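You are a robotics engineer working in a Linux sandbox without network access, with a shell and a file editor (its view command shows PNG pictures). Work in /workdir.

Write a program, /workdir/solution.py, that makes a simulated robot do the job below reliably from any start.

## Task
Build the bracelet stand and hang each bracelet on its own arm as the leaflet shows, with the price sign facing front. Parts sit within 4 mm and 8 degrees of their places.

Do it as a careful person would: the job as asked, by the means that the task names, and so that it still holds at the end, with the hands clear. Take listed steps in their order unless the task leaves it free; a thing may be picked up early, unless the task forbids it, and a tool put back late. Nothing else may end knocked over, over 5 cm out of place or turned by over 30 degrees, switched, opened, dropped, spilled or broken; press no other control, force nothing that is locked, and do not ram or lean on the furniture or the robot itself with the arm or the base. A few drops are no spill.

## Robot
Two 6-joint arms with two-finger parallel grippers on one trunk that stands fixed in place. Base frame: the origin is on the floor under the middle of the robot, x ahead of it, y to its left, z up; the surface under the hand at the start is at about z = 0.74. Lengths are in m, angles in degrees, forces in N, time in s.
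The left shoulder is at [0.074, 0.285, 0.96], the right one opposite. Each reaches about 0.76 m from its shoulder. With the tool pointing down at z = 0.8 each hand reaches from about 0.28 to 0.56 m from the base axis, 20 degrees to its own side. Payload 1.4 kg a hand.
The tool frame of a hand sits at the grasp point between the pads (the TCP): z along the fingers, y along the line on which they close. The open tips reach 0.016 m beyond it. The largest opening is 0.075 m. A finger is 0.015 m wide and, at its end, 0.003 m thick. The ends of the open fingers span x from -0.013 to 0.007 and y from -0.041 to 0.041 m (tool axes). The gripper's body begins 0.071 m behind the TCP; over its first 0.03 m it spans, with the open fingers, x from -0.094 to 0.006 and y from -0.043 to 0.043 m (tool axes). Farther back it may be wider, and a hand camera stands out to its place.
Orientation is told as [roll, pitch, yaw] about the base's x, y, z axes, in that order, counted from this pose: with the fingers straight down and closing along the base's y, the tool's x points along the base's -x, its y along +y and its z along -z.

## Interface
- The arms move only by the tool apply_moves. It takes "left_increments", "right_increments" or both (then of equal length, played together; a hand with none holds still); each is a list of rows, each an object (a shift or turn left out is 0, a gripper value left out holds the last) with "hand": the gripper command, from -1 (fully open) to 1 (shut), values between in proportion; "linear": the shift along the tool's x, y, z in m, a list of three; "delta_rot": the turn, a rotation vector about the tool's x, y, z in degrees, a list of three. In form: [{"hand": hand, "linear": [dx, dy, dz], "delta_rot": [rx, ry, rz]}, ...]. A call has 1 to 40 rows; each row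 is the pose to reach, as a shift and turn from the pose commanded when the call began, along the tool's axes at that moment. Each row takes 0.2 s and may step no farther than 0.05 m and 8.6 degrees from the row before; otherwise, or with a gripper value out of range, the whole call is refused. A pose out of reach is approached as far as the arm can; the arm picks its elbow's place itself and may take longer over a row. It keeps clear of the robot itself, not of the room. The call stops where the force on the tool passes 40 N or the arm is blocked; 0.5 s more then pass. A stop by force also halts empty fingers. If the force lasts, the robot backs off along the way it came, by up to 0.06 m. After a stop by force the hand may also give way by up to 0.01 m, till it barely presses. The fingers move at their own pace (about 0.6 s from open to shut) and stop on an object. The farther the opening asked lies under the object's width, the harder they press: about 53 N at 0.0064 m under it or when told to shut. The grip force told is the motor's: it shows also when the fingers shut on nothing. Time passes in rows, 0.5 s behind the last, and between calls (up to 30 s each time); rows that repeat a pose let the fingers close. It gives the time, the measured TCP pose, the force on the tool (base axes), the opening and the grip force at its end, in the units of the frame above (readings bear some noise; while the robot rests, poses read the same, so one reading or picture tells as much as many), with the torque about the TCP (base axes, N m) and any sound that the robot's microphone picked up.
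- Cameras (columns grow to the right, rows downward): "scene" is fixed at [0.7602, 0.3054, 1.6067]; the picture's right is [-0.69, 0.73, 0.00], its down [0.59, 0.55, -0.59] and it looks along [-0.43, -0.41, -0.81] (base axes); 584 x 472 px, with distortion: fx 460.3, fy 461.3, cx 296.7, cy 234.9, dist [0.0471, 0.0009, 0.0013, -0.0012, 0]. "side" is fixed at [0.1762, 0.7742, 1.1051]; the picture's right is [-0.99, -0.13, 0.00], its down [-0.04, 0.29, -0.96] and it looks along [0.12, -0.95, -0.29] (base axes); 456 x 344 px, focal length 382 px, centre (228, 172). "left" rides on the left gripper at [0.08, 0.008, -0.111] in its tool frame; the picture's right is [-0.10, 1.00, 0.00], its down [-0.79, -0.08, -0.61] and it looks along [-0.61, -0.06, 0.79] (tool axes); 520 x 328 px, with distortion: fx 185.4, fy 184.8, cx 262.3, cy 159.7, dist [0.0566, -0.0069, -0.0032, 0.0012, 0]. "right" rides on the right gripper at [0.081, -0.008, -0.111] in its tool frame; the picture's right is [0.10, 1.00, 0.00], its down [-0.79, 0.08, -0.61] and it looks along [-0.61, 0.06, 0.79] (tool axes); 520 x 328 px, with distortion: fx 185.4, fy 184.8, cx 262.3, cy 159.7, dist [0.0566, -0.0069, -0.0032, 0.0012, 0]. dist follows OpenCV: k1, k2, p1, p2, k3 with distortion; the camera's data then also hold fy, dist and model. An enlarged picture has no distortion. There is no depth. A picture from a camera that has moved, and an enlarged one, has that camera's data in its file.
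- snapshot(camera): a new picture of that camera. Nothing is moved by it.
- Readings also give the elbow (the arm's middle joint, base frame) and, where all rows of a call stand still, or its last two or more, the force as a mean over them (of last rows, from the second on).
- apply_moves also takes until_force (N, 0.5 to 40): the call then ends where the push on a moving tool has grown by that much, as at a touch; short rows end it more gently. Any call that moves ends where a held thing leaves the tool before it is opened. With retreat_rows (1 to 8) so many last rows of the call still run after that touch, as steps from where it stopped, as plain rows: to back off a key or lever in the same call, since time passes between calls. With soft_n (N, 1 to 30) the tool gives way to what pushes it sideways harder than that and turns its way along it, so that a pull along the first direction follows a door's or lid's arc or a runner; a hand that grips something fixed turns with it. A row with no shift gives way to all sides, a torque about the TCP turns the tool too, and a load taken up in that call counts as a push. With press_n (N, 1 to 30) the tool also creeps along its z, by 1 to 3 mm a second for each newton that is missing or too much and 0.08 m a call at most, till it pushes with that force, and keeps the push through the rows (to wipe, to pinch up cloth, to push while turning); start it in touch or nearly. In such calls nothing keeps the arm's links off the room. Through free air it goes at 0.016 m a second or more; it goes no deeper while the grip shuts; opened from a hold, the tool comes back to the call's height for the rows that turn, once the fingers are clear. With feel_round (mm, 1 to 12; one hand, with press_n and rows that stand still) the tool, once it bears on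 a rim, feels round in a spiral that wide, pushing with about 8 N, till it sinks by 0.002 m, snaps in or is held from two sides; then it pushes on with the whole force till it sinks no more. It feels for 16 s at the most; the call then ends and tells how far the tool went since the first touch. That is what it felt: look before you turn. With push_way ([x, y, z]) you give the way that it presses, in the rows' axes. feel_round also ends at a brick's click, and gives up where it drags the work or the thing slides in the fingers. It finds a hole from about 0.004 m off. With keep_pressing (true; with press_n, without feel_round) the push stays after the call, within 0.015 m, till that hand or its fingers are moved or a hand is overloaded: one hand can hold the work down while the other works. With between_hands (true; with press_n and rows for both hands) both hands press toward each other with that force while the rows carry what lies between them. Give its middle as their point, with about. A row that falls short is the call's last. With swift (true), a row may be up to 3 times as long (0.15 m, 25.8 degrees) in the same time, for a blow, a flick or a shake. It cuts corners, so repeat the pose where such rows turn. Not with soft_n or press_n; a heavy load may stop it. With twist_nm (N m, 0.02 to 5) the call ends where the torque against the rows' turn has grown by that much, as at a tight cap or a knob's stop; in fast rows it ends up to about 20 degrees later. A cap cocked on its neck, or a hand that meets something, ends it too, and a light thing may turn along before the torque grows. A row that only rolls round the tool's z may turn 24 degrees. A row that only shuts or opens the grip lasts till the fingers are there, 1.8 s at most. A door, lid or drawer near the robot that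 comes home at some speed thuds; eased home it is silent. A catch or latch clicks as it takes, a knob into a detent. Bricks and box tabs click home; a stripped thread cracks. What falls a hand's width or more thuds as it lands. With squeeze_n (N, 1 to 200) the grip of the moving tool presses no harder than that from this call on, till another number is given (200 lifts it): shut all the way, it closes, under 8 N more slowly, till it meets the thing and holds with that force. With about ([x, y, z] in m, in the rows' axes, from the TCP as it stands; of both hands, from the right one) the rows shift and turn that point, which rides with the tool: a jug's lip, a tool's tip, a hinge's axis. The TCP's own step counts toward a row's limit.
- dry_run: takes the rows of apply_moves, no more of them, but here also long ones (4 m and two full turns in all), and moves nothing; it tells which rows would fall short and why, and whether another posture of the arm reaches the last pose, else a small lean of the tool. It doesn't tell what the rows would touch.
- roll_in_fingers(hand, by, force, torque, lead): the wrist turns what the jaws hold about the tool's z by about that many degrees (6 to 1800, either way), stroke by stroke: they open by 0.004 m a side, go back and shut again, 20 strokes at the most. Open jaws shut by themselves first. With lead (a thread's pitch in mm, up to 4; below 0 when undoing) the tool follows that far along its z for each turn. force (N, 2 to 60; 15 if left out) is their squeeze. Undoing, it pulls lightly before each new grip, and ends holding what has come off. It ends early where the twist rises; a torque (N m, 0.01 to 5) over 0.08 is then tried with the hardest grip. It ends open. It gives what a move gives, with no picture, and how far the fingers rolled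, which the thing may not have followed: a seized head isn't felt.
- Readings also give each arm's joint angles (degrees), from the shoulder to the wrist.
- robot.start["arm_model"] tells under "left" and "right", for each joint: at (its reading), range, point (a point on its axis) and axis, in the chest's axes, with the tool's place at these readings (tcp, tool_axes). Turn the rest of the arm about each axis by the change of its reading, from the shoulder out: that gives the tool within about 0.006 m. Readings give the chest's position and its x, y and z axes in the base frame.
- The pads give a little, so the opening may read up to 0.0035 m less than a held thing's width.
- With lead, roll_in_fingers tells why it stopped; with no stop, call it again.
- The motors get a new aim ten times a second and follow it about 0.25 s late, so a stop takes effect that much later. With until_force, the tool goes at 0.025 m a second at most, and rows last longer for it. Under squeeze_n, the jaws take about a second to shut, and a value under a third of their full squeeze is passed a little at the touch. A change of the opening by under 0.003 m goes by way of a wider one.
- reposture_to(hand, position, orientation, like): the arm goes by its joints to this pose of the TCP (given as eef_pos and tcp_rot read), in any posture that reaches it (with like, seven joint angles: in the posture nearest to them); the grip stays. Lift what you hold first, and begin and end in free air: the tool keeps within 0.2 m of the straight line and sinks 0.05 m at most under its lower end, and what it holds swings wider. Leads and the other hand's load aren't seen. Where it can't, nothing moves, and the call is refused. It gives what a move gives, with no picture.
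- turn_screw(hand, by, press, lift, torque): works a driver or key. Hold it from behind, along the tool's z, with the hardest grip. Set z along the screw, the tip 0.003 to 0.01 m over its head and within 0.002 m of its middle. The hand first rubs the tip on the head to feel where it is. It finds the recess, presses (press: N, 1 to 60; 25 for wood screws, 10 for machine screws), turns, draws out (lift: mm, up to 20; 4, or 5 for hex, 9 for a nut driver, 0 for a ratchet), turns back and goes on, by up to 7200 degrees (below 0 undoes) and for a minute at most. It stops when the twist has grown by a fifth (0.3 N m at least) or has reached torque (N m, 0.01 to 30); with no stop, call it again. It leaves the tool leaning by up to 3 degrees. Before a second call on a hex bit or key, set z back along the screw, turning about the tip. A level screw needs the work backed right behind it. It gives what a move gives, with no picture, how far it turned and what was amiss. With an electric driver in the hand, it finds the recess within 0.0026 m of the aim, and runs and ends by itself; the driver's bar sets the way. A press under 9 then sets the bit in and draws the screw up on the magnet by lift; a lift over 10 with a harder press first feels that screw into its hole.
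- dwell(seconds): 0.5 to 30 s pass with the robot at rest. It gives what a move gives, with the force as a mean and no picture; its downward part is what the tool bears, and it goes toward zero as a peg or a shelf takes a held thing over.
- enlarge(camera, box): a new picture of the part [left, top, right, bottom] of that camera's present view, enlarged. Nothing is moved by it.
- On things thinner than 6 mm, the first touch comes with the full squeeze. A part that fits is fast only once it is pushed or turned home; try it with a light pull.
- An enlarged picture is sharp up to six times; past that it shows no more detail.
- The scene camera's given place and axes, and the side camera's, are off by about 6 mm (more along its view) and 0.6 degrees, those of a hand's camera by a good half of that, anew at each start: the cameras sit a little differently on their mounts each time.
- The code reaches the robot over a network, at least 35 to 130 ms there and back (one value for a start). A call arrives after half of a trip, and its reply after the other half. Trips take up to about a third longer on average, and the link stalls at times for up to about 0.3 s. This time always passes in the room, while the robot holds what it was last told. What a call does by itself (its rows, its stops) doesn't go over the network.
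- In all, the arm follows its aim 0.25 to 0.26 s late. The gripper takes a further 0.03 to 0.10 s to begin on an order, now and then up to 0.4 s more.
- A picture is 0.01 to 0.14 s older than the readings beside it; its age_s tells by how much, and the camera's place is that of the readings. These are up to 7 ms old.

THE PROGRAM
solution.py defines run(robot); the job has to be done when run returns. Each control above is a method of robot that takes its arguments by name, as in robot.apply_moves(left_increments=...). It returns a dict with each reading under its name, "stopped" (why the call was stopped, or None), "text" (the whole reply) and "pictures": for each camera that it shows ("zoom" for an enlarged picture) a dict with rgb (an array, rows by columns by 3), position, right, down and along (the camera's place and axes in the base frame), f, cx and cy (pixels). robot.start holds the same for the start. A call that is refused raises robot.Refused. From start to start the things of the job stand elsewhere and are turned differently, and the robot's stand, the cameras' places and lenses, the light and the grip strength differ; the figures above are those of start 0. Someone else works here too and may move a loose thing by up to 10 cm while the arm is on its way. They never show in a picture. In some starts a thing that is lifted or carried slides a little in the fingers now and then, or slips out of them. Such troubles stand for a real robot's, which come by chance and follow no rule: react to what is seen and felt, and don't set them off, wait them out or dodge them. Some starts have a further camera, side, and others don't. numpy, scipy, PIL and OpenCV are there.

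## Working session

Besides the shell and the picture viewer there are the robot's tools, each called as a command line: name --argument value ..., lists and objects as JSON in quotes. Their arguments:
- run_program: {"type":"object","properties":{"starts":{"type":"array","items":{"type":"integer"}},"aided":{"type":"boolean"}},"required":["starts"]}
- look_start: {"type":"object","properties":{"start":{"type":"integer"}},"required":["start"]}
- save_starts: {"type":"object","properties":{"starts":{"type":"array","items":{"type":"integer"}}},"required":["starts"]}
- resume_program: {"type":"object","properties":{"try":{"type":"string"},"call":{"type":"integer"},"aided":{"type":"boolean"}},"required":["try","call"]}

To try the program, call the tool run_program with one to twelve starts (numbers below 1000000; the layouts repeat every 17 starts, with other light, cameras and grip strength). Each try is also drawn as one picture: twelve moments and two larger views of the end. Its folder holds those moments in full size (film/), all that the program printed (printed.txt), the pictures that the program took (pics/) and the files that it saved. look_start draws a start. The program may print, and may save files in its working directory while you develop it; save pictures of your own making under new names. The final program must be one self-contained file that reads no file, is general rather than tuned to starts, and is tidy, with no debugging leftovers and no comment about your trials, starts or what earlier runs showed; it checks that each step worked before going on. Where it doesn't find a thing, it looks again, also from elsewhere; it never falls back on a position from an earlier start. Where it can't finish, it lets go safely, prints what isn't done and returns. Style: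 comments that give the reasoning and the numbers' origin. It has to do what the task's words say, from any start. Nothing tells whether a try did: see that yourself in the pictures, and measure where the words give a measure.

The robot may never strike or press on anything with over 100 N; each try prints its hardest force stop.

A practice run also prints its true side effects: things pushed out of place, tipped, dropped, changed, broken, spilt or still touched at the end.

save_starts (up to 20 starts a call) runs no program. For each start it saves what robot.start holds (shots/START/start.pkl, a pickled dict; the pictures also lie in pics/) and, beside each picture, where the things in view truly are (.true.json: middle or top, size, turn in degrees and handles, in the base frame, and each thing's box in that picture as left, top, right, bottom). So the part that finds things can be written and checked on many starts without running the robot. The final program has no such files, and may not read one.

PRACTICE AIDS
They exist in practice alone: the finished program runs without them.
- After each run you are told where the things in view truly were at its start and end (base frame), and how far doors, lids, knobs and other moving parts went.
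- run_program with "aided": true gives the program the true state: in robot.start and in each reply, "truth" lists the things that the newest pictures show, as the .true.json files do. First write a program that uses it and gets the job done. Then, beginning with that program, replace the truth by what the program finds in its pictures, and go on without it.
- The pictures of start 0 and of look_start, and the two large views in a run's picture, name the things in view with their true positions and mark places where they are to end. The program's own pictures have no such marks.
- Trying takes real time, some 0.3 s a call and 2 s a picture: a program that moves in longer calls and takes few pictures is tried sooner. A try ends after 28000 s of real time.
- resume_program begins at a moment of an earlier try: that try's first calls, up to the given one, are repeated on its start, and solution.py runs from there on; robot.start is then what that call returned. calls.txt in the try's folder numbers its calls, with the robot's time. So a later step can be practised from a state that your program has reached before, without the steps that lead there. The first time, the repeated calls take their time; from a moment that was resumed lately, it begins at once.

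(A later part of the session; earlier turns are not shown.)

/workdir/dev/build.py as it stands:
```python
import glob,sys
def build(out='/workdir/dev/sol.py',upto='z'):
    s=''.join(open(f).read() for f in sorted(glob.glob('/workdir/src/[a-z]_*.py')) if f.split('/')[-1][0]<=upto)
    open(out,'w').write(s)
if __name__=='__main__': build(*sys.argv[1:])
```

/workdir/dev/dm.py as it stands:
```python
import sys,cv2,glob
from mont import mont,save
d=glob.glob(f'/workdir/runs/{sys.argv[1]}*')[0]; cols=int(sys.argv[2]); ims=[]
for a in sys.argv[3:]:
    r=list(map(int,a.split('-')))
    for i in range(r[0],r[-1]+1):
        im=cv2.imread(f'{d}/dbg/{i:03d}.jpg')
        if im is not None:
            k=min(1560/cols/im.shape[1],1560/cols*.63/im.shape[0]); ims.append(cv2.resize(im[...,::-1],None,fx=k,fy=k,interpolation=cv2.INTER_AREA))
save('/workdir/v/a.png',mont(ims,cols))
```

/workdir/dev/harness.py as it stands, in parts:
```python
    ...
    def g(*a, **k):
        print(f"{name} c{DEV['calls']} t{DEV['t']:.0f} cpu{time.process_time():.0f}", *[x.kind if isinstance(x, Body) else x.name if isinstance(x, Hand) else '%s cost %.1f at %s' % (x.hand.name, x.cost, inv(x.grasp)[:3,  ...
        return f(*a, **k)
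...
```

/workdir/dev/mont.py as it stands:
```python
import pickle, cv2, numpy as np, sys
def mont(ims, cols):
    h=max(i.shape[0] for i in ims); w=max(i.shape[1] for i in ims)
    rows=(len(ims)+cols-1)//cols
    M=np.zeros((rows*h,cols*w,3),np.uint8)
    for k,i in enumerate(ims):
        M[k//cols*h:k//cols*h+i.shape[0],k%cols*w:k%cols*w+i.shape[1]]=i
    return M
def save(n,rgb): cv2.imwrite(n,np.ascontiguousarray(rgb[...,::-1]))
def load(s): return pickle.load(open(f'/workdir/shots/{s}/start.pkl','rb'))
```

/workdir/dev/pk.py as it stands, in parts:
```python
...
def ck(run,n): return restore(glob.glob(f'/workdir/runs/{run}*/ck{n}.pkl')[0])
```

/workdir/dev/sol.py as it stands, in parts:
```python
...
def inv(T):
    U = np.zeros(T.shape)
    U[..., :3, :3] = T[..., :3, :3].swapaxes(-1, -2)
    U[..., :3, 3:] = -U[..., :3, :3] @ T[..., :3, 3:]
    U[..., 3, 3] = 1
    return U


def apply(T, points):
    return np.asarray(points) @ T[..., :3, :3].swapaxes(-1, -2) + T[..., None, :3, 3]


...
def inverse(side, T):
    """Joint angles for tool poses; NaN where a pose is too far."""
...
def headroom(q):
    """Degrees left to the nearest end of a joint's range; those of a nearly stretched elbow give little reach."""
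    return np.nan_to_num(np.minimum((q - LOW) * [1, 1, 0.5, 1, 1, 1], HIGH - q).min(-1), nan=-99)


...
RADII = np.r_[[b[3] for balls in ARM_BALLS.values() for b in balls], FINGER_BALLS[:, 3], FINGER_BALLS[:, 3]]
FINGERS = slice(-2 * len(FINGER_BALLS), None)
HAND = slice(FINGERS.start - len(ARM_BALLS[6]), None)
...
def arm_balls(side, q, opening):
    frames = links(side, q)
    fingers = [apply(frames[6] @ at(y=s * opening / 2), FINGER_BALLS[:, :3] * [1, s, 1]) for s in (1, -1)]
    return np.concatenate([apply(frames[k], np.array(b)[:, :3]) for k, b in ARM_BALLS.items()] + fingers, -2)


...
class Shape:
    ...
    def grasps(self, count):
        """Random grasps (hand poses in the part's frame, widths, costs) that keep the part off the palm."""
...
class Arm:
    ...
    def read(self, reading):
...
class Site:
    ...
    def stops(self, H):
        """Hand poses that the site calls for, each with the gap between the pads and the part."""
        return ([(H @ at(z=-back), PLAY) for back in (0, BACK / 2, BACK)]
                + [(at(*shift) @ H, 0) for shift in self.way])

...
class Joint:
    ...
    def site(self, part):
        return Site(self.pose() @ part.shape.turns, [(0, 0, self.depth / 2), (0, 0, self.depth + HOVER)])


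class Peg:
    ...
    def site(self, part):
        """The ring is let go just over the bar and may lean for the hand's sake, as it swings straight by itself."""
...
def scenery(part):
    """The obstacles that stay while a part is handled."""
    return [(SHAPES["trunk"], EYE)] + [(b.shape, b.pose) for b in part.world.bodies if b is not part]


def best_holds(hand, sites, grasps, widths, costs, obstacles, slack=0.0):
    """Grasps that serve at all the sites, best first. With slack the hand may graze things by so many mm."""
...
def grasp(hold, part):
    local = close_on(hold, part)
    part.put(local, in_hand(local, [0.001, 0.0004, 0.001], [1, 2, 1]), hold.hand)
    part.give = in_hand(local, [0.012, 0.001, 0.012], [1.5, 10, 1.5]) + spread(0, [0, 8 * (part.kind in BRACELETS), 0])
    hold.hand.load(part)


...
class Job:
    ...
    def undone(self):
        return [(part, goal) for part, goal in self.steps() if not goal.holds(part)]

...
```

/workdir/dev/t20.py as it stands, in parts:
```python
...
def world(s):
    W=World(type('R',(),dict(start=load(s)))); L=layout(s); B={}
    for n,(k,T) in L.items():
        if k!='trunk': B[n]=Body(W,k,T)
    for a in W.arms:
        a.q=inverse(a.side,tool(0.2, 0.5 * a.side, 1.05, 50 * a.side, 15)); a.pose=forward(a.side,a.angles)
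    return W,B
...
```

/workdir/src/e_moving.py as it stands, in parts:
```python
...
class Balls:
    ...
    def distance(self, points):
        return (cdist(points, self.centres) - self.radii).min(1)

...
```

```bash
cd /workdir && cat src/b_shapes.py
```

```text
# --------------------------------------------------------------------------------------------- shapes

class Solid:
    """A convex piece of a thing. For collisions it counts as its box, or as a drum about an axis."""

    def __init__(self, corners, paint=None, axis=None):
        self.corners = V = np.asarray(corners, float)
        self.paint, self.axis, self.pieces = paint, axis, [V]
        self.middle, self.half = (V.max(0) + V.min(0)) / 2, (V.max(0) - V.min(0)) / 2
        hull = ConvexHull(V)
        normals = hull.equations[:, :3]
        edges = np.array([(face[k - 1], face[k - 2], f, g) for f, face in enumerate(hull.simplices)
                          for k, g in enumerate(hull.neighbors[f]) if g > f and normals[f] @ normals[g] < 1 - 1e-7])
        self.edges = np.stack([V[edges[:, 0]], V[edges[:, 1]], np.tile(V.mean(0), (len(edges), 1))], 1)
        self.normals = normals[edges[:, 2:]]
        self.crease = self.normals.prod(1).sum(1) < 0.5
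        self.planes = np.unique(hull.equations.round(7), axis=0)

    def keep_edges(self, keep):
        self.edges, self.normals, self.crease = self.edges[keep], self.normals[keep], self.crease[keep]

    def interior(self):
        """Random points well inside."""
        points = RANDOM.dirichlet(np.full(len(self.corners), 1.5 / len(self.corners)), 600) @ self.corners
        depth = -(points @ self.planes[:, :3].T + self.planes[:, 3]).max(1)
        return points[depth > min(0.0045, depth.max() / 2)]

    def outline(self, eye):
        """The edges that show from the eye: the silhouette and the sharp creases."""
        facing = ((eye - self.edges[:, :1]) * self.normals).sum(2) > 0
        return self.edges[(facing[:, 0] != facing[:, 1]) | (self.crease & facing[:, 0])]

    def hides(self, points, eye, grow):
        depth = points @ self.planes[:, :3].T + self.planes[:, 3] - grow
        slope = (eye - points) @ self.planes[:, :3].T
        cross = -depth / np.where(slope == 0, 1e-12, slope)
        return np.where(slope < 0, cross, 0).max(1) < np.where(slope >= 0, cross, 1).min(1)

    def distance(self, points):
        d = abs(points - self.middle)
        if self.axis is None:
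            d -= self.half
        else:
            a = self.axis
            d = np.stack([np.hypot(d[:, a - 1], d[:, a - 2]) - self.half[a - 1], d[:, a] - self.half[a]], 1)
        return norm(np.maximum(d, 0), axis=1) + np.minimum(d.max(1), 0)


def behind_balls(points, eye, centres, radii):
    """Whether a ball lies between each point and the eye."""
    rays, centres = points - eye, centres - eye
    lengths = norm(rays, axis=1, keepdims=True)
    along = (rays / lengths) @ centres.T
    chord = radii ** 2 - (centres ** 2).sum(1) + along ** 2
    return ((chord > 0) & (along > 0) & (along - np.sqrt(abs(chord)) < lengths)).any(1)


class Beads:
    """A bracelet: a ring of beads about the y axis."""
    COUNT, CIRCLE, BEAD = 17, 0.0332, 0.0058

    def __init__(self, paint):
        self.paint = paint
        self.centres = (ry(np.arange(self.COUNT) * 360 / self.COUNT) @ at(z=self.CIRCLE))[:, :3, 3]
        self.corners = np.vstack([self.centres * (1 + self.BEAD / self.CIRCLE) + [0, s * self.BEAD, 0] for s in (-1, 1)])
        self.pieces = self.centres[:, None] + self.BEAD * np.vstack([np.eye(3), -np.eye(3)])

    def interior(self):
        return self.centres

    def outline(self, eye):
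        u = np.cross(eye - self.centres, [0.3, 0.5, 0.8])
        v = np.cross(eye - self.centres, u)
        a = np.linspace(0, 2 * np.pi, 25)[:, None, None]
        rim = self.centres + self.BEAD * (np.cos(a) * u / norm(u, axis=1)[:, None]
                                          + np.sin(a) * v / norm(v, axis=1)[:, None])
        edges = np.stack([rim[:-1], rim[1:], 0 * rim[1:] + self.centres], 2).reshape(-1, 3, 3)
        # One bead hardly shows against another.
        return edges[~self.hides(2 * edges[:, 0] - eye, eye, -0.0002)]

    def hides(self, points, eye, grow):
        return behind_balls(points, eye, self.centres, self.BEAD + grow)

    def distance(self, points):
        return np.hypot(np.hypot(points[:, 0], points[:, 2]) - self.CIRCLE, points[:, 1]) - self.BEAD


def rectangle(width, depth, z, x=0.0, y=0.0):
    return [(x + i * width / 2, y + j * depth / 2, z) for i, j in ((1, 1), (-1, 1), (-1, -1), (1, -1))]


def circle(radius, z, x=0.0, y=0.0):
    a = np.arange(28) * 2 * np.pi / 28
    return list(zip(x + 1.004 * radius * np.cos(a), y + 1.004 * radius * np.sin(a), z + 0 * a))


def box(width, depth, bottom, top, paint=None, x=0.0, y=0.0):
    return Solid(rectangle(width, depth, bottom, x, y) + rectangle(width, depth, top, x, y), paint)


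def lathed(profile, paint, axis=2):
    return Solid(np.roll(sum((circle(r, z) for r, z in profile), []), axis - 2, 1), paint, axis)


class Shape:
    """What a kind of thing looks like, how it may lie and, for a part, how it can be held.

    marks: outlines of holes, counter-clockwise seen from outside.
    rests: its poses on a level surface, the one in which it is laid out first.
    turns: the turns that leave it the same.
    balls: (x, y, z, radius) that fill it, to keep it clear of things while it is carried.
    draw: a function that draws random grasps as families of (hand poses, width, costs).
    weight: in N, as the arm's sag tells it.
    """

    def __init__(self, solids, marks=(), rests=(EYE,), turns=(EYE,), balls=(), draw=None, weight=0.1):
        self.solids, self.rests, self.turns, self.weight = solids, np.array(rests), np.array(turns), weight
        self.marks, self.balls, self.draw = [np.array(m) for m in marks], np.array(balls), draw
        self.corners = np.vstack([s.corners for s in solids])
        self.middle = (self.corners.max(0) + self.corners.min(0)) / 2
        self.radius = norm(self.corners - self.middle, axis=1).max()

    def outline(self, eye):
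        """Rows of (start, end, a point inside) for the edges that may show from the eye."""
        edges = [s.outline(eye) for s in self.solids]
        edges += [np.stack([m, np.roll(m, 1, 0), 0 * m + m.mean(0)], 1) for m in self.marks
                  if np.cross(m[1] - m[0], m[2] - m[1]) @ (eye - m[0]) > 0]
        return np.vstack(edges)

    def hides(self, points, eye, grow=-2e-4):
        """Whether the shape, grown by so much, lies between each point and the eye."""
        hidden = np.zeros(len(points), bool)
        near = np.flatnonzero(behind_balls(points, eye, self.middle[None], self.radius + abs(grow)))
        for solid in self.solids if len(near) else ():
            hidden[near] |= solid.hides(points[near], eye, grow)
        return hidden

    def distance(self, points):
        return np.min([s.distance(points.reshape(-1, 3)) for s in self.solids], 0).reshape(points.shape[:-1])

    @cached_property
    def spots(self):
        """Some twenty points (paint, place) spread through the shape."""
        spots = [(s.paint, p) for s in self.solids for p in s.interior()]
        places, chosen = np.array([p for _, p in spots]), [0]
        while len(chosen) < 20:
            chosen.append(cdist(places, places[chosen]).min(1).argmax())
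        return [spots[i] for i in chosen]

    def grasps(self, count):
        """Random grasps (hand poses in the part's frame, widths, costs) that keep the part off the palm."""
        families = self.draw(count)
        poses = np.vstack([f[0] for f in families])
        widths, costs = (np.concatenate([f[k] * np.ones(len(f[0])) for f in families]) for k in (1, 2))
        palm = np.array(ARM_BALLS[6])
        free = (self.distance(apply(poses, palm[:, :3])) - palm[:, 3]).min(1) > 0.006
        return poses[free], widths[free], costs[free]


TIP = 0.016


def pinch(T, depth=0.009):
    """Grasps that close along the y of T on its origin, the tips reaching depth past it along -z."""
    return T @ DOWN @ at(0.001, 0, depth - TIP)


def around(step):
    return np.arange(-180.0, 180, step)


# All sizes below were measured by fitting the shapes to enlarged pictures.
TENON, BASE_TOP, BAR_HALF = 0.018, 0.026, 0.0165


def post_shape(length):
    def tenon(end, inward):
        return Solid(rectangle(0.011, 0.011, end) + rectangle(0.014, 0.014, end + inward * 0.0015)
                     + rectangle(0.014, 0.014, end + inward * TENON), "wood")

    def draw(n):
        spot = at(z=uniform(0.029, length - 0.029, n))
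        return [(pinch(spot @ rz(choice(around(90), n)) @ ry(uniform(-180, 180, n)), 0.011), 0.024, 0.0)]

    return Shape([box(0.0236, 0.0236, TENON, length - TENON, "wood"), tenon(0, 1), tenon(length, -1)],
                 rests=[EYE, at(-length / 2, 0, 0.012) @ ry(90)],
                 turns=chain([EYE, at(z=length) @ rx(180)], rz(around(90))), draw=draw, weight=5.6 * (length - 0.023),
                 balls=[(0, 0, z, 0.015) for z in np.linspace(0.012, length - 0.012, int(length / 0.015))])


def bar_shape():
    def draw(n):
        # The block's flat sides set the bar straight in the hand and take a push best; the farther out on
        # an arm, the more easily the bar pivots between the pads.
        m = n // 4
        on_block = pinch(at(z=0.002) @ rz(choice([0, 180], m)) @ ry(uniform(-50, 50, m) + choice([0, 0, 180], m)))
        x, depth = uniform(0.026, 0.075, n) * choice([-1, 1], n), uniform(0.003, 0.01, n)
        on_arm = pinch(at(x) @ rx(uniform(-1, 1, n) * choice([60, 180], n)) @ rz(choice([0, 180], n))
                       @ ry(uniform(-70, 70, n)), depth)
        # The finger's plate must not reach over the block, which stands out from the linen.
        corners = apply(inv(on_arm) @ at(np.sign(x) * 0.014), [(0, y, z) for y in (-0.0165, 0.0165)
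                                                                 for z in (-0.0165, 0.0165)])
        ok = ~((corners[..., 0] < 0.009) & (corners[..., 2] < 0.018)
               & (corners[..., 0] > corners[..., 2] - 0.023)).any(1)
        return [(on_block, 0.033, 0.0), (on_arm[ok], 0.031, (0.4 + 15 * abs(x) + 0.003 / depth)[ok])]

    arms = [lathed([(0.0155, s * 0.014), (0.0155, s * 0.083), (0.0146, s * 0.0851), (0.0125, s * 0.086)], "linen", 0)
            for s in (-1, 1)]
    return Shape([box(0.028, 0.033, -BAR_HALF, BAR_HALF, "wood")] + arms,
                 rests=[at(z=BAR_HALF)], turns=rz([0, 180]), draw=draw, weight=0.7,
                 balls=[(x, 0, 0, 0.018) for x in np.linspace(-0.074, 0.074, 11)] + [(0, 0, 0, 0.023)])


def cone_shape():
    def draw(n):
        # The collar gives the pads a line to bear on, the taper hardly more than a point.
        def at_height(z):
            return pinch(at(z=z) @ rz(uniform(-180, 180, n // 2)) @ ry(uniform(-140, 140, n // 2)))
        z = uniform(0.038, 0.06, n // 2)
        return [(at_height(0.0245), 0.028, 0.0), (at_height(z), 0.035 - 0.33 * z, 30 * z)]

    return Shape([lathed([(0.014, 0.012), (0.014, 0.024)], "wood"),
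                  lathed([(0.0125, 0.024), (0.0047, 0.0705), (0.0035, 0.0717)], "linen"),
                  lathed([(0.004, 0), (0.005, 0.001), (0.005, 0.012)], "wood")],
                 rests=[EYE, at(-0.03, 0, 0.0185) @ ry(101)], turns=rz(around(12)), draw=draw,
                 balls=[(0, 0, z, r) for z, r in ((0.005, 0.006), (0.019, 0.015), (0.036, 0.012), (0.05, 0.009),
                                                   (0.064, 0.008))])


def sign_shape():
    def draw(n):
        # Held by its faces only, since a card buckles when squeezed edge to edge. Its play in the rack
        # and the soft wrist let it be taken somewhat askew, which gains reach.
        x, askew = uniform(-0.027, 0.027, n), uniform(-12, 12, n) * choice([0, 0, 1], n)
        spot = at(x, 0, uniform(0.025, 0.041, n)) @ rx(askew)
        return [(pinch(spot @ rz(choice([0, 180], n)) @ ry(uniform(-180, 180, n))), 0.003,
                 25 * abs(x) + abs(askew) / 3)]

    return Shape([box(0.07, 0.003, 0, 0.05, "linen")], draw=draw,
                 rests=[EYE, at(0, -0.025, 0.0015) @ rx(-90), at(0, 0.025, 0.0015) @ rx(90)],
                 balls=[(x, 0, z, 0.007) for x in np.linspace(-0.03, 0.03, 6) for z in np.linspace(0.005, 0.045, 4)])


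def bracelet_shape(colour):
    beads = Beads(colour)
    steps = around(360 / Beads.COUNT)

    def draw(n):
        # Two neighbouring beads are pinched. The more nearly that is along the ring's axis, the more of the
        # hole is left to the bar; a ring that lies flat is pinched across, and only just past the beads' middle.
        between = ry(choice(steps, n) + 180 / Beads.COUNT) @ at(z=Beads.CIRCLE)
        lean, roll = uniform(-55, 55, n), uniform(-1, 1, n) * choice([0, 40, 60, 110], n)
        poses = pinch(between @ rx(roll) @ rz(choice([0, 180], n)) @ ry(lean), np.where(abs(roll) < 60, 0.007, 0.004))
        fingers = [apply(poses @ at(y=s * Beads.BEAD), FINGER_BALLS[:, :3] * [1, s, 1]).reshape(-1, 3) for s in (1, -1)]
        ok = np.min([beads.distance(f).reshape(n, -1) - FINGER_BALLS[:, 3] for f in fingers], (0, 2)) > -0.0025
        return [(poses[ok], 0.011, ((lean / 50) ** 2 + (roll / 50) ** 2)[ok])]

    return Shape([beads], rests=[at(z=0.046), at(z=Beads.BEAD) @ rx(90)], turns=chain(rz([0, 180]), ry(steps)),
                 balls=np.c_[beads.centres, np.full(Beads.COUNT, 0.006)], draw=draw, weight=0.35)


# The stand's frame has its front toward -y, so +x is the right in the leaflet's pictures.
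POSTS = {"short post": (0.0895, -0.046), "medium post": (0.1445, 0.029), "tall post": (0.1995, 0.104)}
CONE_HOLE, SIGN_SLOT, SIGN_DEPTH = (0.055, -0.109), (-0.045, -0.109), 0.01
# The rack's holes, as the poses of what stands in them.
RACK_SEATS = {"cone": [at(0.065, -0.068, 0.012)], "sign": [at(-0.04, -0.068, 0.024 - SIGN_DEPTH)],
              **{post: at([-0.07, 0, 0.07], 0, 0.024 - TENON) for post in POSTS}}
# Where the leaflet hangs each bracelet, in the order of its steps 5 and 6: post and place along the bar.
BRACELETS = {"pink": ("tall post", 0.052), "blue": ("tall post", -0.052),
             "black": ("medium post", 0.052), "green": ("medium post", -0.052),
             "orange": ("short post", 0.052), "red": ("short post", -0.052)}

FINGERTIP = Solid([(x, y, 0.0155) for x in (0.0059, -0.0051) for y in (0, 0.003)]
                  + [(0.0049, 0, -0.0165), (-0.0321, 0, -0.0165), (0.0049, 0.0095, -0.0165)])
FINGERTIP.crease[:] = False

# Where the base meets the table its edges are lost in shadow, so they are not matched.
SLAB = box(0.2, 0.26, 0, BASE_TOP, "wood")
SLAB.keep_edges(SLAB.edges[:, :2, 2].max(1) > 0)

SHAPES = {name: post_shape(length) for name, (length, _) in POSTS.items()}
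SHAPES.update({colour: bracelet_shape(colour) for colour in BRACELETS})
SHAPES.update(
    bar=bar_shape(), cone=cone_shape(), sign=sign_shape(),
    base=Shape([SLAB],
               [rectangle(0.0146, 0.0146, BASE_TOP, 0, y) for _, y in POSTS.values()]
               + [circle(0.0054, BASE_TOP, *CONE_HOLE), rectangle(0.0712, 0.0042, BASE_TOP, *SIGN_SLOT)]),
    rack=Shape([box(0.22, 0.117, 0, 0.024, "dark", y=-0.033)],
               [rectangle(0.015, 0.015, 0.024), circle(0.0055, 0.024, 0.065, -0.068)]),
    # The part of a holder that one bracelet stands in.
    slot=Shape([box(0.072, 0.05, 0, 0.006, "tray")]
               + [box(0.072, 0.0037, 0.006, 0.029, "tray", y=y) for y in (-0.0085, 0.0085)]),
    carton=Shape([box(0.1, 0.175, 0, 0.09, "tray")]),
    # The leaflet is an A3 sheet that leans back from its lower edge.
    leaflet=Shape([Solid(apply(ry(-60), rectangle(0.297, 0.42, 0, 0.152) + rectangle(0.297, 0.42, -0.002, 0.152)),
                         "linen")]),
    fingertip=Shape([FINGERTIP]),
    # A finger and the palm, in the tool's frame, with the finger's pad at y = 0.
    finger=Shape([FINGERTIP,
                  Solid([(x, y, z) for z, back, thick in ((-0.016, -0.034, 0.012), (-0.055, -0.1, 0.03))
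                         for x in (0.007, back) for y in (0, thick)]),
                  box(0.051, 0.075, -0.072, -0.057, x=-0.02, y=-0.003)]),
    palm=Shape([box(0.1, 0.086, -0.087, -0.068, x=-0.044), box(0.06, 0.06, -0.2, -0.087, x=-0.044)]),
    # The robot's own crossbar and mast.
    trunk=Shape([box(0.234, 0.9, 0.805, 0.868, x=0.042), box(0.07, 0.07, 0.868, 1.8, x=-0.047)]
                + [box(0.08, 0.08, 0.868, 0.93, x=0.06, y=y) for y in (-0.3, 0.3)]))


def clearance(points, radii, obstacles, floor=TABLE, far=0.03):
    """Least gap, up to far, between each set of balls and the floor or any (shape, pose) obstacle."""
    room = np.minimum(points[..., 2] - floor - radii, far)
    low, high = points.min((0, 1)), points.max((0, 1))
    for shape, T in obstacles:
        middle = T[:3, :3] @ shape.middle + T[:3, 3]
        if norm(middle - np.clip(middle, low, high)) > shape.radius + 0.05 + far:
            continue
        offset = points - middle
        near = np.einsum("ijk,ijk->ij", offset, offset) < (shape.radius + far + radii) ** 2
        if near.any():
            gaps = shape.distance(apply(inv(T), points[near])) - np.broadcast_to(radii, near.shape)[near]
            room[near] = np.minimum(room[near], gaps)
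    return room.min(1)


def arm_room(points, obstacles, floor=TABLE):
    """Least gap that the balls of an arm keep from the obstacles, and its hand from its own upper arm."""
    elbow = points[:, 4:5]
    down = (points[:, :1] - elbow) / norm(points[:, :1] - elbow, axis=2, keepdims=True)
    offset = points[:, HAND] - elbow
    offset -= np.clip((offset * down).sum(2, keepdims=True), 0, UPPER_ARM) * down
    return np.minimum(clearance(points, RADII, obstacles, floor), (norm(offset, axis=2) - RADII[HAND]).min(1) - RADII[0])
```

```bash
cd /workdir && cat src/f_looking.py src/d_finding.py
```

```text
# -------------------------------------------------------------------------------------------- looking

def raw_pixels(lens, camera, points):
    """Where points fall in a camera's plain picture, and whether they are within it."""
    c = apply(inv(camera), points)
    flat = c[:, :2] / np.maximum(c[:, 2:], 1e-3)
    k1, k2 = lens.get("dist", (0, 0))[:2]
    r2 = np.minimum((flat ** 2).sum(1, keepdims=True), 3)
    u = flat * (1 + k1 * r2 + k2 * r2 ** 2) * lens["f"] + [lens["cx"], lens["cy"]]
    return u, ((u > 4) & (u < np.array(lens["rgb"].shape[1::-1]) - 5)).all(1)


def unhidden(eye, points, things):
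    free = np.ones(len(points), bool)
    for shape, T in things:
        back = inv(T)
        free &= ~shape.hides(apply(back, points), apply(back, [eye])[0], -0.001)
    return free


def share_seen(world, name, points, *without):
    """The share of some points that a camera sees, were it not for the bodies named."""
    camera = world.cameras[name].pose
    things = [(b.shape, b.pose) for b in world.bodies if b not in without]
    things += [(Balls(arm.balls(), RADII), EYE) for arm in world.arms]
    return np.mean(raw_pixels(world.lenses[name], camera, points)[1] & unhidden(camera[:3, 3], points, things))


def picture(world, name, points=None):
    """A new view of all that a camera sees, or an enlarged one of some points."""
    lens = world.lenses[name]
    size = np.array(lens["rgb"].shape[1::-1])
    low, high = 0 * size, size
    if points is not None:
        u = np.clip(raw_pixels(lens, world.cameras[name].pose, points)[0], 0, size)
        # Enlarging gains detail up to six times.
        span = size * np.clip(((np.ptp(u, axis=0) + 8) / size).max(), 1 / 6, 1)
        low = np.clip((u.max(0) + u.min(0) - span) / 2, 0, size - span)
        high = low + span
    reply = world.call("enlarge", camera=name, box=[int(round(x)) for x in (*low, *high)])
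    return View(world, name, reply["pictures"]["zoom"])


def cube(pose, half):
    return apply(pose, np.array(rectangle(2, 2, -1) + rectangle(2, 2, 1)) * half)


def hull_of(body, margin=0.012):
    return cube(body.pose @ at(*body.shape.middle), np.ptp(body.shape.corners, axis=0) / 2 + margin)


def in_hand(local, shift, degrees):
    """Covariance of a held part, in its own axes, from standard deviations in the tool's."""
    A = adjoint(inv(local))
    return A @ spread(shift, degrees) @ A.T


def neighbours(world, centre, *without):
    near = [(b.shape.distance(apply(inv(b.pose), [centre]))[0], b) for b in world.bodies
            if b.kind not in FIXTURES + ("slot",) and b not in without]
    return [b for distance, b in sorted(near, key=lambda n: n[0])[:6] if distance < 0.1]


def edge_on(camera, body):
    """Whether a camera sees a bracelet from its own plane, where a shift by a whole bead goes unnoticed."""
    ray = (inv(body.pose) @ camera.pose)[:3, 3]
    return body.kind in BRACELETS and abs(ray[1]) < 0.25 * norm(ray)


def second_fit(view, body, shifted):
    """Matches a body that fits poorly; if shifted, also as if it, what bears it or the looking arm had moved."""
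    world = view.world
    # What is joined to it must fit as well. Where that has been seen in its place, only the body can have moved.
    kin = [b for b in world.bodies if b is not body and b.root is body.root and in_sight(view, b) > 3]
    steady = any(view.matched.get(b, (0, 0, 0))[2] > 30 for b in kin)
    bodies = [body] + [b for b in kin if not steady and b.kind not in BRACELETS][:4]
    tries = 12 if body.kind in BRACELETS else 4
    best = Match(view, bodies, tries)
    for size in (0.3, 1) * (shifted and not edge_on(view, body)):
        if best.quality[0] < 0.72:
            before, node = world.snapshot(), body
            while isinstance(node, Body) and (node is body or not steady):
                node.loosen(node.give * size ** 2)
                node = node.parent
            for arm in {body.root.parent, view.parent.parent} - {None}:
                arm.loosen(4 * size ** 2)
            match = Match(view, bodies, int(5 * tries * size))
            if (match.quality[0] > max(best.quality[0] + 0.12, 0.72) and match.score > best.score + 0.03
                    and match.length[0] > 0.6 * best.length[0]):
                best = match
            else:
                world.restore(before)
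    good = best.support[0] > 0.58 and best.weakest[0] > 0.25
    if good:
        best.commit()
    return bool(good)


def fit(view, bodies, extras=(), shifted=True):
    """Matches bodies, and extras where they fit. Tells for each body: True, False, or None if it is unseen."""
    verdict, together = dict.fromkeys(bodies), [*bodies, *extras]
    while together:
        match = Match(view, together, 4)
        seen = [b for b, length in zip(together, match.length) if length >= 8]
        good = [b for b, quality in zip(together, match.quality) if quality > (0.8 if b in bodies else 0.7)]
        verdict.update({b: b in good for b, length in zip(together, match.length) if length >= 16 and b in bodies})
        if good == seen:
            match.commit()
            break
        together = good
    return {b: second_fit(view, b, shifted) if seen is False else seen for b, seen in verdict.items()}


def look(world, name, bodies, points, enlarged=True, shifted=True):
    """Takes a picture and matches the bodies named, along with what else stands about the points."""
    view = picture(world, name, points if enlarged else None)
    verdict = fit(view, bodies, neighbours(world, points.mean(0), *bodies), shifted)
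    world.remove(view)
    return verdict


def go_and_see(hand, points, *without, across=np.zeros((3, 1)), floor=TABLE):
    """Brings the hand's camera to where it sees the points, best at right angles to the columns of across."""
    world, n, centre = hand.world, 1500, points.mean(0)
    mount = world.cameras[hand.name].local
    # The upper third of the picture is free of the fingers.
    rays = np.c_[uniform(-0.6, 0.6, n), uniform(-0.6, -0.25, n), np.ones(n)]
    ranges = uniform(0.17, 0.42, n)
    spots = apply(mount, rays / norm(rays, axis=1)[:, None] * ranges[:, None])
    poses = tool(*centre, uniform(-180, 180, n), uniform(0, 80, n)) @ rz(uniform(-100, 100, n)) @ at(*-spots.T)
    q, eyes = inverse(hand.side, poses), (poses @ mount)[:, :3, 3]
    costs = 8 * ranges + norm((q - hand.angles) * hand.LEVER, axis=1) + uniform(0, 0.3, n)
    costs += 3 * norm((eyes - centre) / ranges[:, None] @ across, axis=1)
    order = np.flatnonzero((headroom(q) > 4) & (poses[:, 2, 3] > floor + 0.04))
    order = order[np.argsort(costs[order])][:300]
    obstacles = hand.obstacles()
    things = hand.obstacles(*without)
    order = order[hand.room(q[order], obstacles) > 0.025] if len(order) else order
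    for i in sorted(order[:80], key=lambda i: costs[i] - 4 * unhidden(eyes[i], points, things).mean())[:3]:
        try:
            hand.travel(poses[i])
            return True
        except Trouble:
            pass
    return False


# ------------------------------------------------------------------------------------- finding things

GRID = 0.004
WORK_AREA = (0.12, 0.96, -0.76, 0.64)
FIXTURES = ("leaflet", "carton")


class Evidence:
    """How well some views agree that a place holds a paint that no known thing accounts for."""

    def __init__(self, views, area, without=None):
        self.xs, self.ys = np.arange(*area[:2], GRID), np.arange(*area[2:], GRID)
        self.views, self.layers, self.images = views, {}, {}
        self.slim = without is not None and without.shape.draw is not None
        self.covers = [[(b, v.covers(b)) for b in v.world.bodies if b is not without] for v in views]

    def sees(self, point):
        """In how many of the views a point is not hidden."""
        return sum(v.shows(apply(inv(v.pose), [point]), [(b.shape, inv(v.pose) @ b.pose, 0.002) for b, _ in covers])[0]
                   for v, covers in zip(self.views, self.covers))

    def image(self, k, paint):
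        """Two channels: the paint's likelihood times the pixel's weight, and that weight."""
        if (k, paint) not in self.images:
            view = self.views[k]
            p = view.paints[paint]
            weight = cv2.resize(view.clear[0].astype(np.uint8) * 255, None, fx=3, fy=3, interpolation=cv2.INTER_NEAREST)
            weight = np.pad(weight, (0, 2))[:p.shape[0], :p.shape[1]]
            for body, mask in self.covers[k]:
                alike = any(s.paint == paint for s in body.shape.solids)
                weight[mask] = 0 if alike else np.minimum(weight[mask], p[mask])
            self.images[k, paint] = np.dstack([cv2.multiply(p, weight, scale=1 / 255), weight])
        return self.images[k, paint]

    def layer(self, paint, z):
        z = round(z / 0.005) * 0.005
        if (paint, z) not in self.layers:
            total = np.zeros((len(self.ys), len(self.xs), 2), np.float32)
            cells = np.array([[GRID, 0, self.xs[0]], [0, GRID, self.ys[0]], [0, 0, z], [0, 0, 1]])
            for k, view in enumerate(self.views):
                to_camera = inv(view.pose)[:3] @ cells
                lens = np.array([[view.f, 0, view.centre[0]], [0, view.f, view.centre[1]], [0, 0, 1]])
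                seen = cv2.warpPerspective(self.image(k, paint), lens @ to_camera, total.shape[1::-1],
                                           flags=cv2.INTER_LINEAR | cv2.WARP_INVERSE_MAP)
                depth = to_camera[2, 0] * np.arange(len(self.xs)) + to_camera[2, 1] * np.arange(len(self.ys))[:, None]
                total += seen * (depth + to_camera[2, 2] > 0.03)[..., None]
            layer = total[..., 0] / (total[..., 1] + 180)
            # No part is 5 cm thick, so a broad patch of its colour is wall or floor.
            self.layers[paint, z] = cv2.morphologyEx(layer, cv2.MORPH_TOPHAT, np.ones((13, 13))) if self.slim else layer
        return self.layers[paint, z]

    def score(self, shape, pose):
        places = apply(pose, [p for _, p in shape.spots])
        i = np.clip(np.searchsorted(self.xs, places[:, 0] - GRID / 2), 0, len(self.xs) - 1)
        j = np.clip(np.searchsorted(self.ys, places[:, 1] - GRID / 2), 0, len(self.ys) - 1)
        return np.mean([self.layer(paint, z)[row, column]
                        for (paint, _), z, row, column in zip(shape.spots, places[:, 2], j, i)])

    def candidates(self, shape, rest, count, swing=180):
        """The best (score, pose) for a shape in a resting pose, over all places and headings."""
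        spots = apply(rest, [p for _, p in shape.spots])
        pad = int(abs(spots[:, :2]).max() * 1.5 / GRID) + 1
        layers = [np.pad(self.layer(paint, z), pad) for (paint, _), z in zip(shape.spots, spots[:, 2])]
        rows, columns = len(self.ys), len(self.xs)
        best, heading = np.zeros((rows, columns)), np.zeros((rows, columns))
        for yaw in np.arange(-swing, swing, np.clip(2 * GRID / shape.radius * 57, 4, 12) // 2 * 2):
            steps = pad + np.round(apply(rz(yaw), spots)[:, :2] / GRID).astype(int)
            score = sum(layer[j:j + rows, i:i + columns] for layer, (i, j) in zip(layers, steps)) / len(layers)
            heading[score > best] = yaw
            best = np.maximum(best, score)
        peaks = np.argwhere((best == maximum_filter(best, max(7, int(shape.radius / GRID / 3)))) & (best > 0.15))
        found = [(best[j, i], at(self.xs[i], self.ys[j]) @ rz(heading[j, i]) @ rest) for j, i in peaks]
        return sorted(found, key=lambda c: -c[0])[:count]


def resting(pose, shift, degrees, rock=0.2):
    """Covariance, in its own axes, of a thing that lies on a level surface."""
    A = adjoint(inv(at(*pose[:3, 3])) @ pose)
    return A.T @ spread([shift, shift, 0.0003], [rock, rock, degrees]) @ A


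def in_sight(view, body):
    """Roughly how many pixels of the body's outline a view could show."""
    spots = apply(inv(view.pose) @ body.pose, [p for _, p in body.shape.spots])
    return view.shows(spots, []).mean() * body.shape.radius * view.f / norm(spots.mean(0))


def confirm(body, views, most=5, tries=4, unseen=0):
    """Fits a body in the views that show it best.

    Gives the share of its outlines that lie on edges, which tends to unseen where little of it shows.
    """
    ranked = sorted(((in_sight(v, body), v) for v in views if body not in v.matched), key=lambda r: -r[0])
    found, total = 0, 8 + 22 * unseen
    for size, view in ranked[:most]:
        if size > 3:
            match = Match(view, [body], tries)
            found, total = found + match.support[0] * match.length[0], total + match.length[0]
            if match.support[0] > 0.6:
                match.commit()
    return (found + 30 * unseen) / total


def best_guess(body, views, guesses, most=4, tries=4):
    """Puts the body at the best of some (colour score, pose, covariance, parent); gives its edge support."""
    world = body.world
    before, best = world.snapshot(), (0, 0, None)
    for colour, *guess in guesses:
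        if colour + 1 > best[0]:
            body.put(*guess)
            for view in views:
                view.matched = {b: m for b, m in view.matched.items() if b is not body}
            support = confirm(body, views, most, tries)
            if colour + support > best[0]:
                best = colour + support, support, world.snapshot()
            world.restore(before)
    if best[2] is not None:
        world.restore(best[2])
    return best[1]


def guesses_for(body, evidence, anyhow):
    """Likely places of a body, best first: (colour score, pose, covariance, parent).

    Unless anyhow, it is taken to stand as it was laid out.
    """
    kind, shape, guesses = body.kind, body.shape, []
    others = [b for b in body.world.bodies if b is not body]
    if kind in FIXTURES:
        # These face the robot. Their colours are those of the wall and the table, so only edges tell.
        return [(score / 3, pose, spread([0.015, 0.03, 0.0003], [0.2, 0.2, 4]), None)
                for score, pose in evidence.candidates(shape, at(z=TABLE), 10, 16)]
    for rack in (b for b in others if b.kind == "rack"):
        for seat in RACK_SEATS.get(kind, ()):
            if all(gap(b.pose, rack.pose @ seat)[0] > 0.01 for b in others):
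                # The sign has play in its slot, and the cone may face any way.
                guesses.append((evidence.score(shape, rack.pose @ seat) + 0.25, seat,
                                spread(0.0005, [2.0 if kind == "sign" else 0.4, 0.4, 0.7]), rack))
    slabs = [b for b in others if b.kind in ("base", "rack")]

    def possible(pose, level):
        middle = apply(pose, [shape.middle])[0]
        borne = any(b.shape.distance(apply(inv(b.pose), [[*middle[:2], TABLE + 0.01]])) < 0 for b in slabs)
        # The leaflet's pictures and the wall behind it are full of look-alikes.
        behind = any(x > -0.005 and abs(y) < 0.3 for b in others if b.kind == "leaflet" and not b.lost
                     for x, y, _ in apply(inv(b.pose), [middle]))
        return borne == (level > TABLE) and (
            shape.draw is None or 0.17 < middle[0] < 0.78 and not behind and evidence.sees(middle) > 1)

    for level in (TABLE, TABLE + 0.025)[:1 + anyhow]:
        for rest in shape.rests if anyhow else shape.rests[:1]:
            found = (c for c in evidence.candidates(shape, at(z=level) @ rest, 80) if possible(c[1], level))
            for score, pose in islice(found, {"base": 1, "rack": 3}.get(kind, 8)):
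                middle = apply(pose, [shape.middle])[0]
                # Colours alone tell neither an end from the other nor the turn of so slim a thing as a post.
                upright = kind in POSTS and abs(pose[2, 2]) > 0.9
                for yaw in (0, 30, 60) if upright else (0, 180) if kind in ("base", "rack") else (0,):
                    turned = at(*middle) @ rz(yaw) @ at(*-middle) @ pose
                    covariance = resting(turned, 0.003 + shape.radius / 16, 12 if upright else 4)
                    if kind in BRACELETS:
                        covariance += spread(0.0007, [2, 6, 0])
                    # The rack's ends are told apart by what stands in it.
                    filled = sum(max(evidence.score(SHAPES[part], turned @ seat) for seat in RACK_SEATS[part])
                                 for part in ("tall post", "medium post")) if kind == "rack" else 0
                    guesses.append((score + filled / 2, turned, covariance, None))
    return sorted(guesses, key=lambda g: -g[0])[:16]
```

```bash
cd /workdir && python dev/dm.py 031_start47 4 119 120 122 124 128 131 138 145
```

```text
(no output)
```

View /workdir/v/a.png

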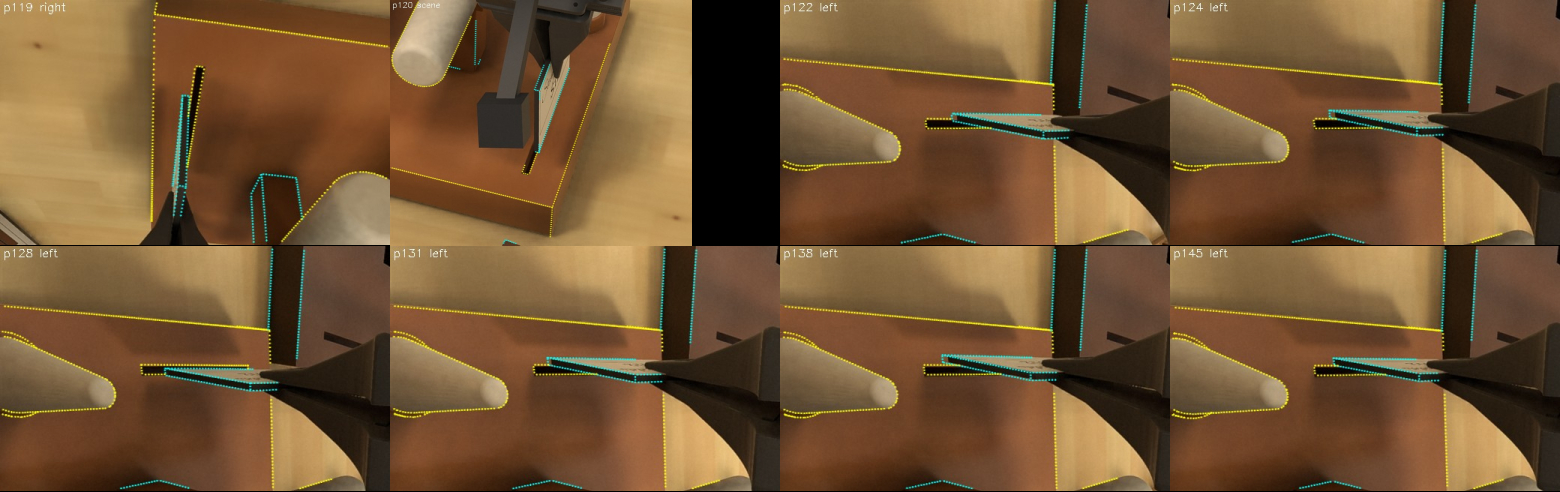

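```bash
cd /workdir && cat dev/pk.py; ls runs/031_start45/*.pkl runs/031_start35/*.pkl runs/031_start47/*.pkl | xargs -n1 basename | tr '\n' ' '; cat > dev/t51.py <<'E'
import sys; from pk import *
import pk
S=sys.modules['solh'] if 'solh' in sys.modules else None
E
grep -n "^checkpoint\|^pick" runs/031_start45/log.txt runs/031_start35/log.txt runs/031_start47/log.txt | grep -B1 "orange\|red\|black\|green" | cut -c1-120 | grep checkpoint | awk '{print $1,$2}' | tr '\n' ' '
```

```text
import sys,io,zlib,pickle,glob,types
src=open('/workdir/dev/sol.py').read()+open('/workdir/dev/harness.py').read()
exec(compile(src,'sol','exec'),globals())
DEV['robot']=None
def load(run,n): return Loader(io.BytesIO(zlib.decompress(open(glob.glob(f'/workdir/runs/{run}*/dbg/{n:03d}.pk')[0],'rb').read()))).load()
def ck(run,n): return restore(glob.glob(f'/workdir/runs/{run}*/ck{n}.pkl')[0])
ck105.pkl ck143.pkl ck154.pkl ck179.pkl ck207.pkl ck245.pkl ck285.pkl ck334.pkl ck39.pkl ck399.pkl ck426.pkl ck453.pkl ck514.pkl ck537.pkl ck562.pkl ck591.pkl ck67.pkl ck112.pkl ck152.pkl ck180.pkl ck213.pkl ck252.pkl ck285.pkl ck313.pkl ck348.pkl ck374.pkl ck400.pkl ck437.pkl ck438.pkl ck44.pkl ck462.pkl ck463.pkl ck506.pkl ck530.pkl ck556.pkl ck579.pkl ck604.pkl ck77.pkl ck112.pkl ck156.pkl ck190.pkl ck227.pkl ck261.pkl ck276.pkl ck278.pkl ck334.pkl ck37.pkl ck471.pkl ck497.pkl ck523.pkl ck553.pkl ck579.pkl ck604.pkl ck629.pkl ck653.pkl ck680.pkl ck74.pkl runs/031_start45/log.txt:404:checkpoint 400 runs/031_start45/log.txt:438:checkpoint 437 runs/031_start45/log.txt:443:checkpoint 438 runs/031_start45/log.txt:469:checkpoint 462 runs/031_start45/log.txt:474:checkpoint 463 runs/031_start45/log.txt:510:checkpoint 506 runs/031_start45/log.txt:535:checkpoint 530 runs/031_start45/log.txt:563:checkpoint 556 runs/031_start45/log.txt:588:checkpoint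 579 runs/031_start45/log.txt:616:checkpoint 604 runs/031_start35/log.txt:470:checkpoint 453 runs/031_start35/log.txt:515:checkpoint 514 runs/031_start35/log.txt:540:checkpoint 537 runs/031_start35/log.txt:567:checkpoint 562 runs/031_start35/log.txt:596:checkpoint 591 runs/031_start47/log.txt:660:checkpoint 579 runs/031_start47/log.txt:685:checkpoint 604 runs/031_start47/log.txt:710:checkpoint 629 runs/031_start47/log.txt:735:checkpoint 653 
```

```bash
cd /workdir && export OMP_NUM_THREADS=1 OPENBLAS_NUM_THREADS=1 && python dev/build.py && cat > dev/t51.py <<'E'
exec(open('/workdir/dev/pk.py').read())
def who(hand,T,opening,part):
    P=arm_balls(hand.side,inverse(hand.side,T)[None],opening); best=(1,'',0)
    for b in part.world.bodies:
        if b is part: continue
        d=b.shape.distance(apply(inv(b.pose),P[0]))-RADII; i=d.argmin()
        if d[i]<best[0]: best=(d[i],b.kind,i)
    i=best[2]; return best[0],best[1],'finger' if i>=len(RADII)+FINGERS.start else 'cam' if 3<=i-(len(RADII)+HAND.start)<7 else 'palm' if i>=len(RADII)+HAND.start else 'arm%d'%i
def show(h,part,goal,site):
    H=h.poses[-1]@h.grasp; rel=inv(goal.parent.pose)@h.poses[-1]; n=rel[:3,1]*np.sign(rel[0,1])
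    r=min(who(h.hand,T,h.width+2*p,part) for T,p in site.stops(H)); hr=min(headroom(inverse(h.hand.side,T)) for T,p in site.stops(H))
    return '%s %.1f roll %.0f yaw %.0f lean %.0f room %.1f %s/%s head %.0f'%(h.hand.name,h.cost,np.degrees(np.arccos(abs(h.grasp[1,1]))),np.degrees(np.arctan2(n[1],n[0])),np.degrees(np.arcsin(n[2])),r[0]*1e3,r[1],r[2],hr)
for run,cs in (('031_start45',(400,506,530,604)),('031_start35',(453,537,562,591)),('031_start47',(579,604,629,653))):
  for c in cs:
    job=ck(run,c)[0]; 
    for k in job.deliveries: job.deliveries[k]=5
    part,goal=job.undone()[0]; site=goal.site(part); g,w,cost=part.shape.grasps(4000)
    print(run[-2:],part.kind)
    for hand in job.hands:
        for name,keep in (('any',cost>-1),('radial',abs(g[:,1,1])<.6)):
            hs=best_holds(hand,[site],g[keep],w[keep],cost[keep],scenery(part))
            if hs and hs[0].cost<9: print('   ',name,show(hs[0],part,goal,site))
E
python dev/t51.py
```

```text
45 orange
    radial left 6.8 roll 64 yaw -0 lean 24 room 2.3 bar/finger head 10
45 red
    radial right 8.1 roll 70 yaw -0 lean -24 room 0.9 bar/finger head 10
45 black
    any left 3.1 roll 9 yaw -0 lean -12 room 3.2 pink/finger head 16
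    radial left 8.0 roll 67 yaw -0 lean 24 room 1.3 bar/finger head 10
    any right 2.9 roll 0 yaw -0 lean -0 room 3.3 pink/finger head 13
45 green
    any right 2.4 roll 0 yaw -0 lean -0 room 3.2 bar/finger head 36
    radial right 6.1 roll 60 yaw -0 lean -24 room 3.9 bar/finger head 8
35 orange
    radial left 7.0 roll 72 yaw -0 lean 12 room 2.3 bar/finger head 10
35 red
35 black
    any left 2.4 roll 0 yaw 0 lean -0 room 3.2 bar/finger head 32
    radial left 6.2 roll 61 yaw 0 lean 24 room 3.6 bar/finger head 7
35 green
    any left 3.3 roll 1 yaw 0 lean 0 room 2.9 blue/finger head 11
    any right 2.7 roll 0 yaw 0 lean 0 room 3.3 bar/finger head 17
    radial right 8.5 roll 71 yaw 0 lean -24 room 0.5 bar/finger head 16
47 orange
    any left 4.0 roll 11 yaw 0 lean -0 room 1.4 bar/finger head 20
    radial left 7.5 roll 70 yaw 0 lean 24 room 1.1 bar/finger head 16
    any right 3.6 roll 0 yaw 0 lean -0 room 1.6 bar/finger head 16
    radial right 8.5 roll 66 yaw 0 lean -24 room 0.5 bar/finger head 9
47 red
    any right 3.4 roll 0 yaw 0 lean -0 room 1.6 bar/finger head 25
    radial right 8.1 roll 72 yaw 0 lean -12 room 0.1 bar/finger head 13
47 black
    any left 2.5 roll 0 yaw -0 lean 0 room 3.2 bar/finger head 24
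    radial left 5.7 roll 59 yaw -0 lean 0 room 1.8 bar/finger head 14
    any right 2.5 roll 0 yaw -0 lean 0 room 3.2 bar/finger head 27
    radial right 7.1 roll 62 yaw -0 lean -24 room 1.3 bar/finger head 13
47 green
    any left 5.4 roll 4 yaw -0 lean -12 room 0.8 bar/finger head 9
    radial left 6.0 roll 60 yaw -0 lean 12 room 1.1 bar/finger head 16
    any right 2.4 roll 0 yaw -0 lean 0 room 3.2 bar/finger head 31
    radial right 7.5 roll 68 yaw -0 lean 0 room 0.6 bar/finger head 10
```

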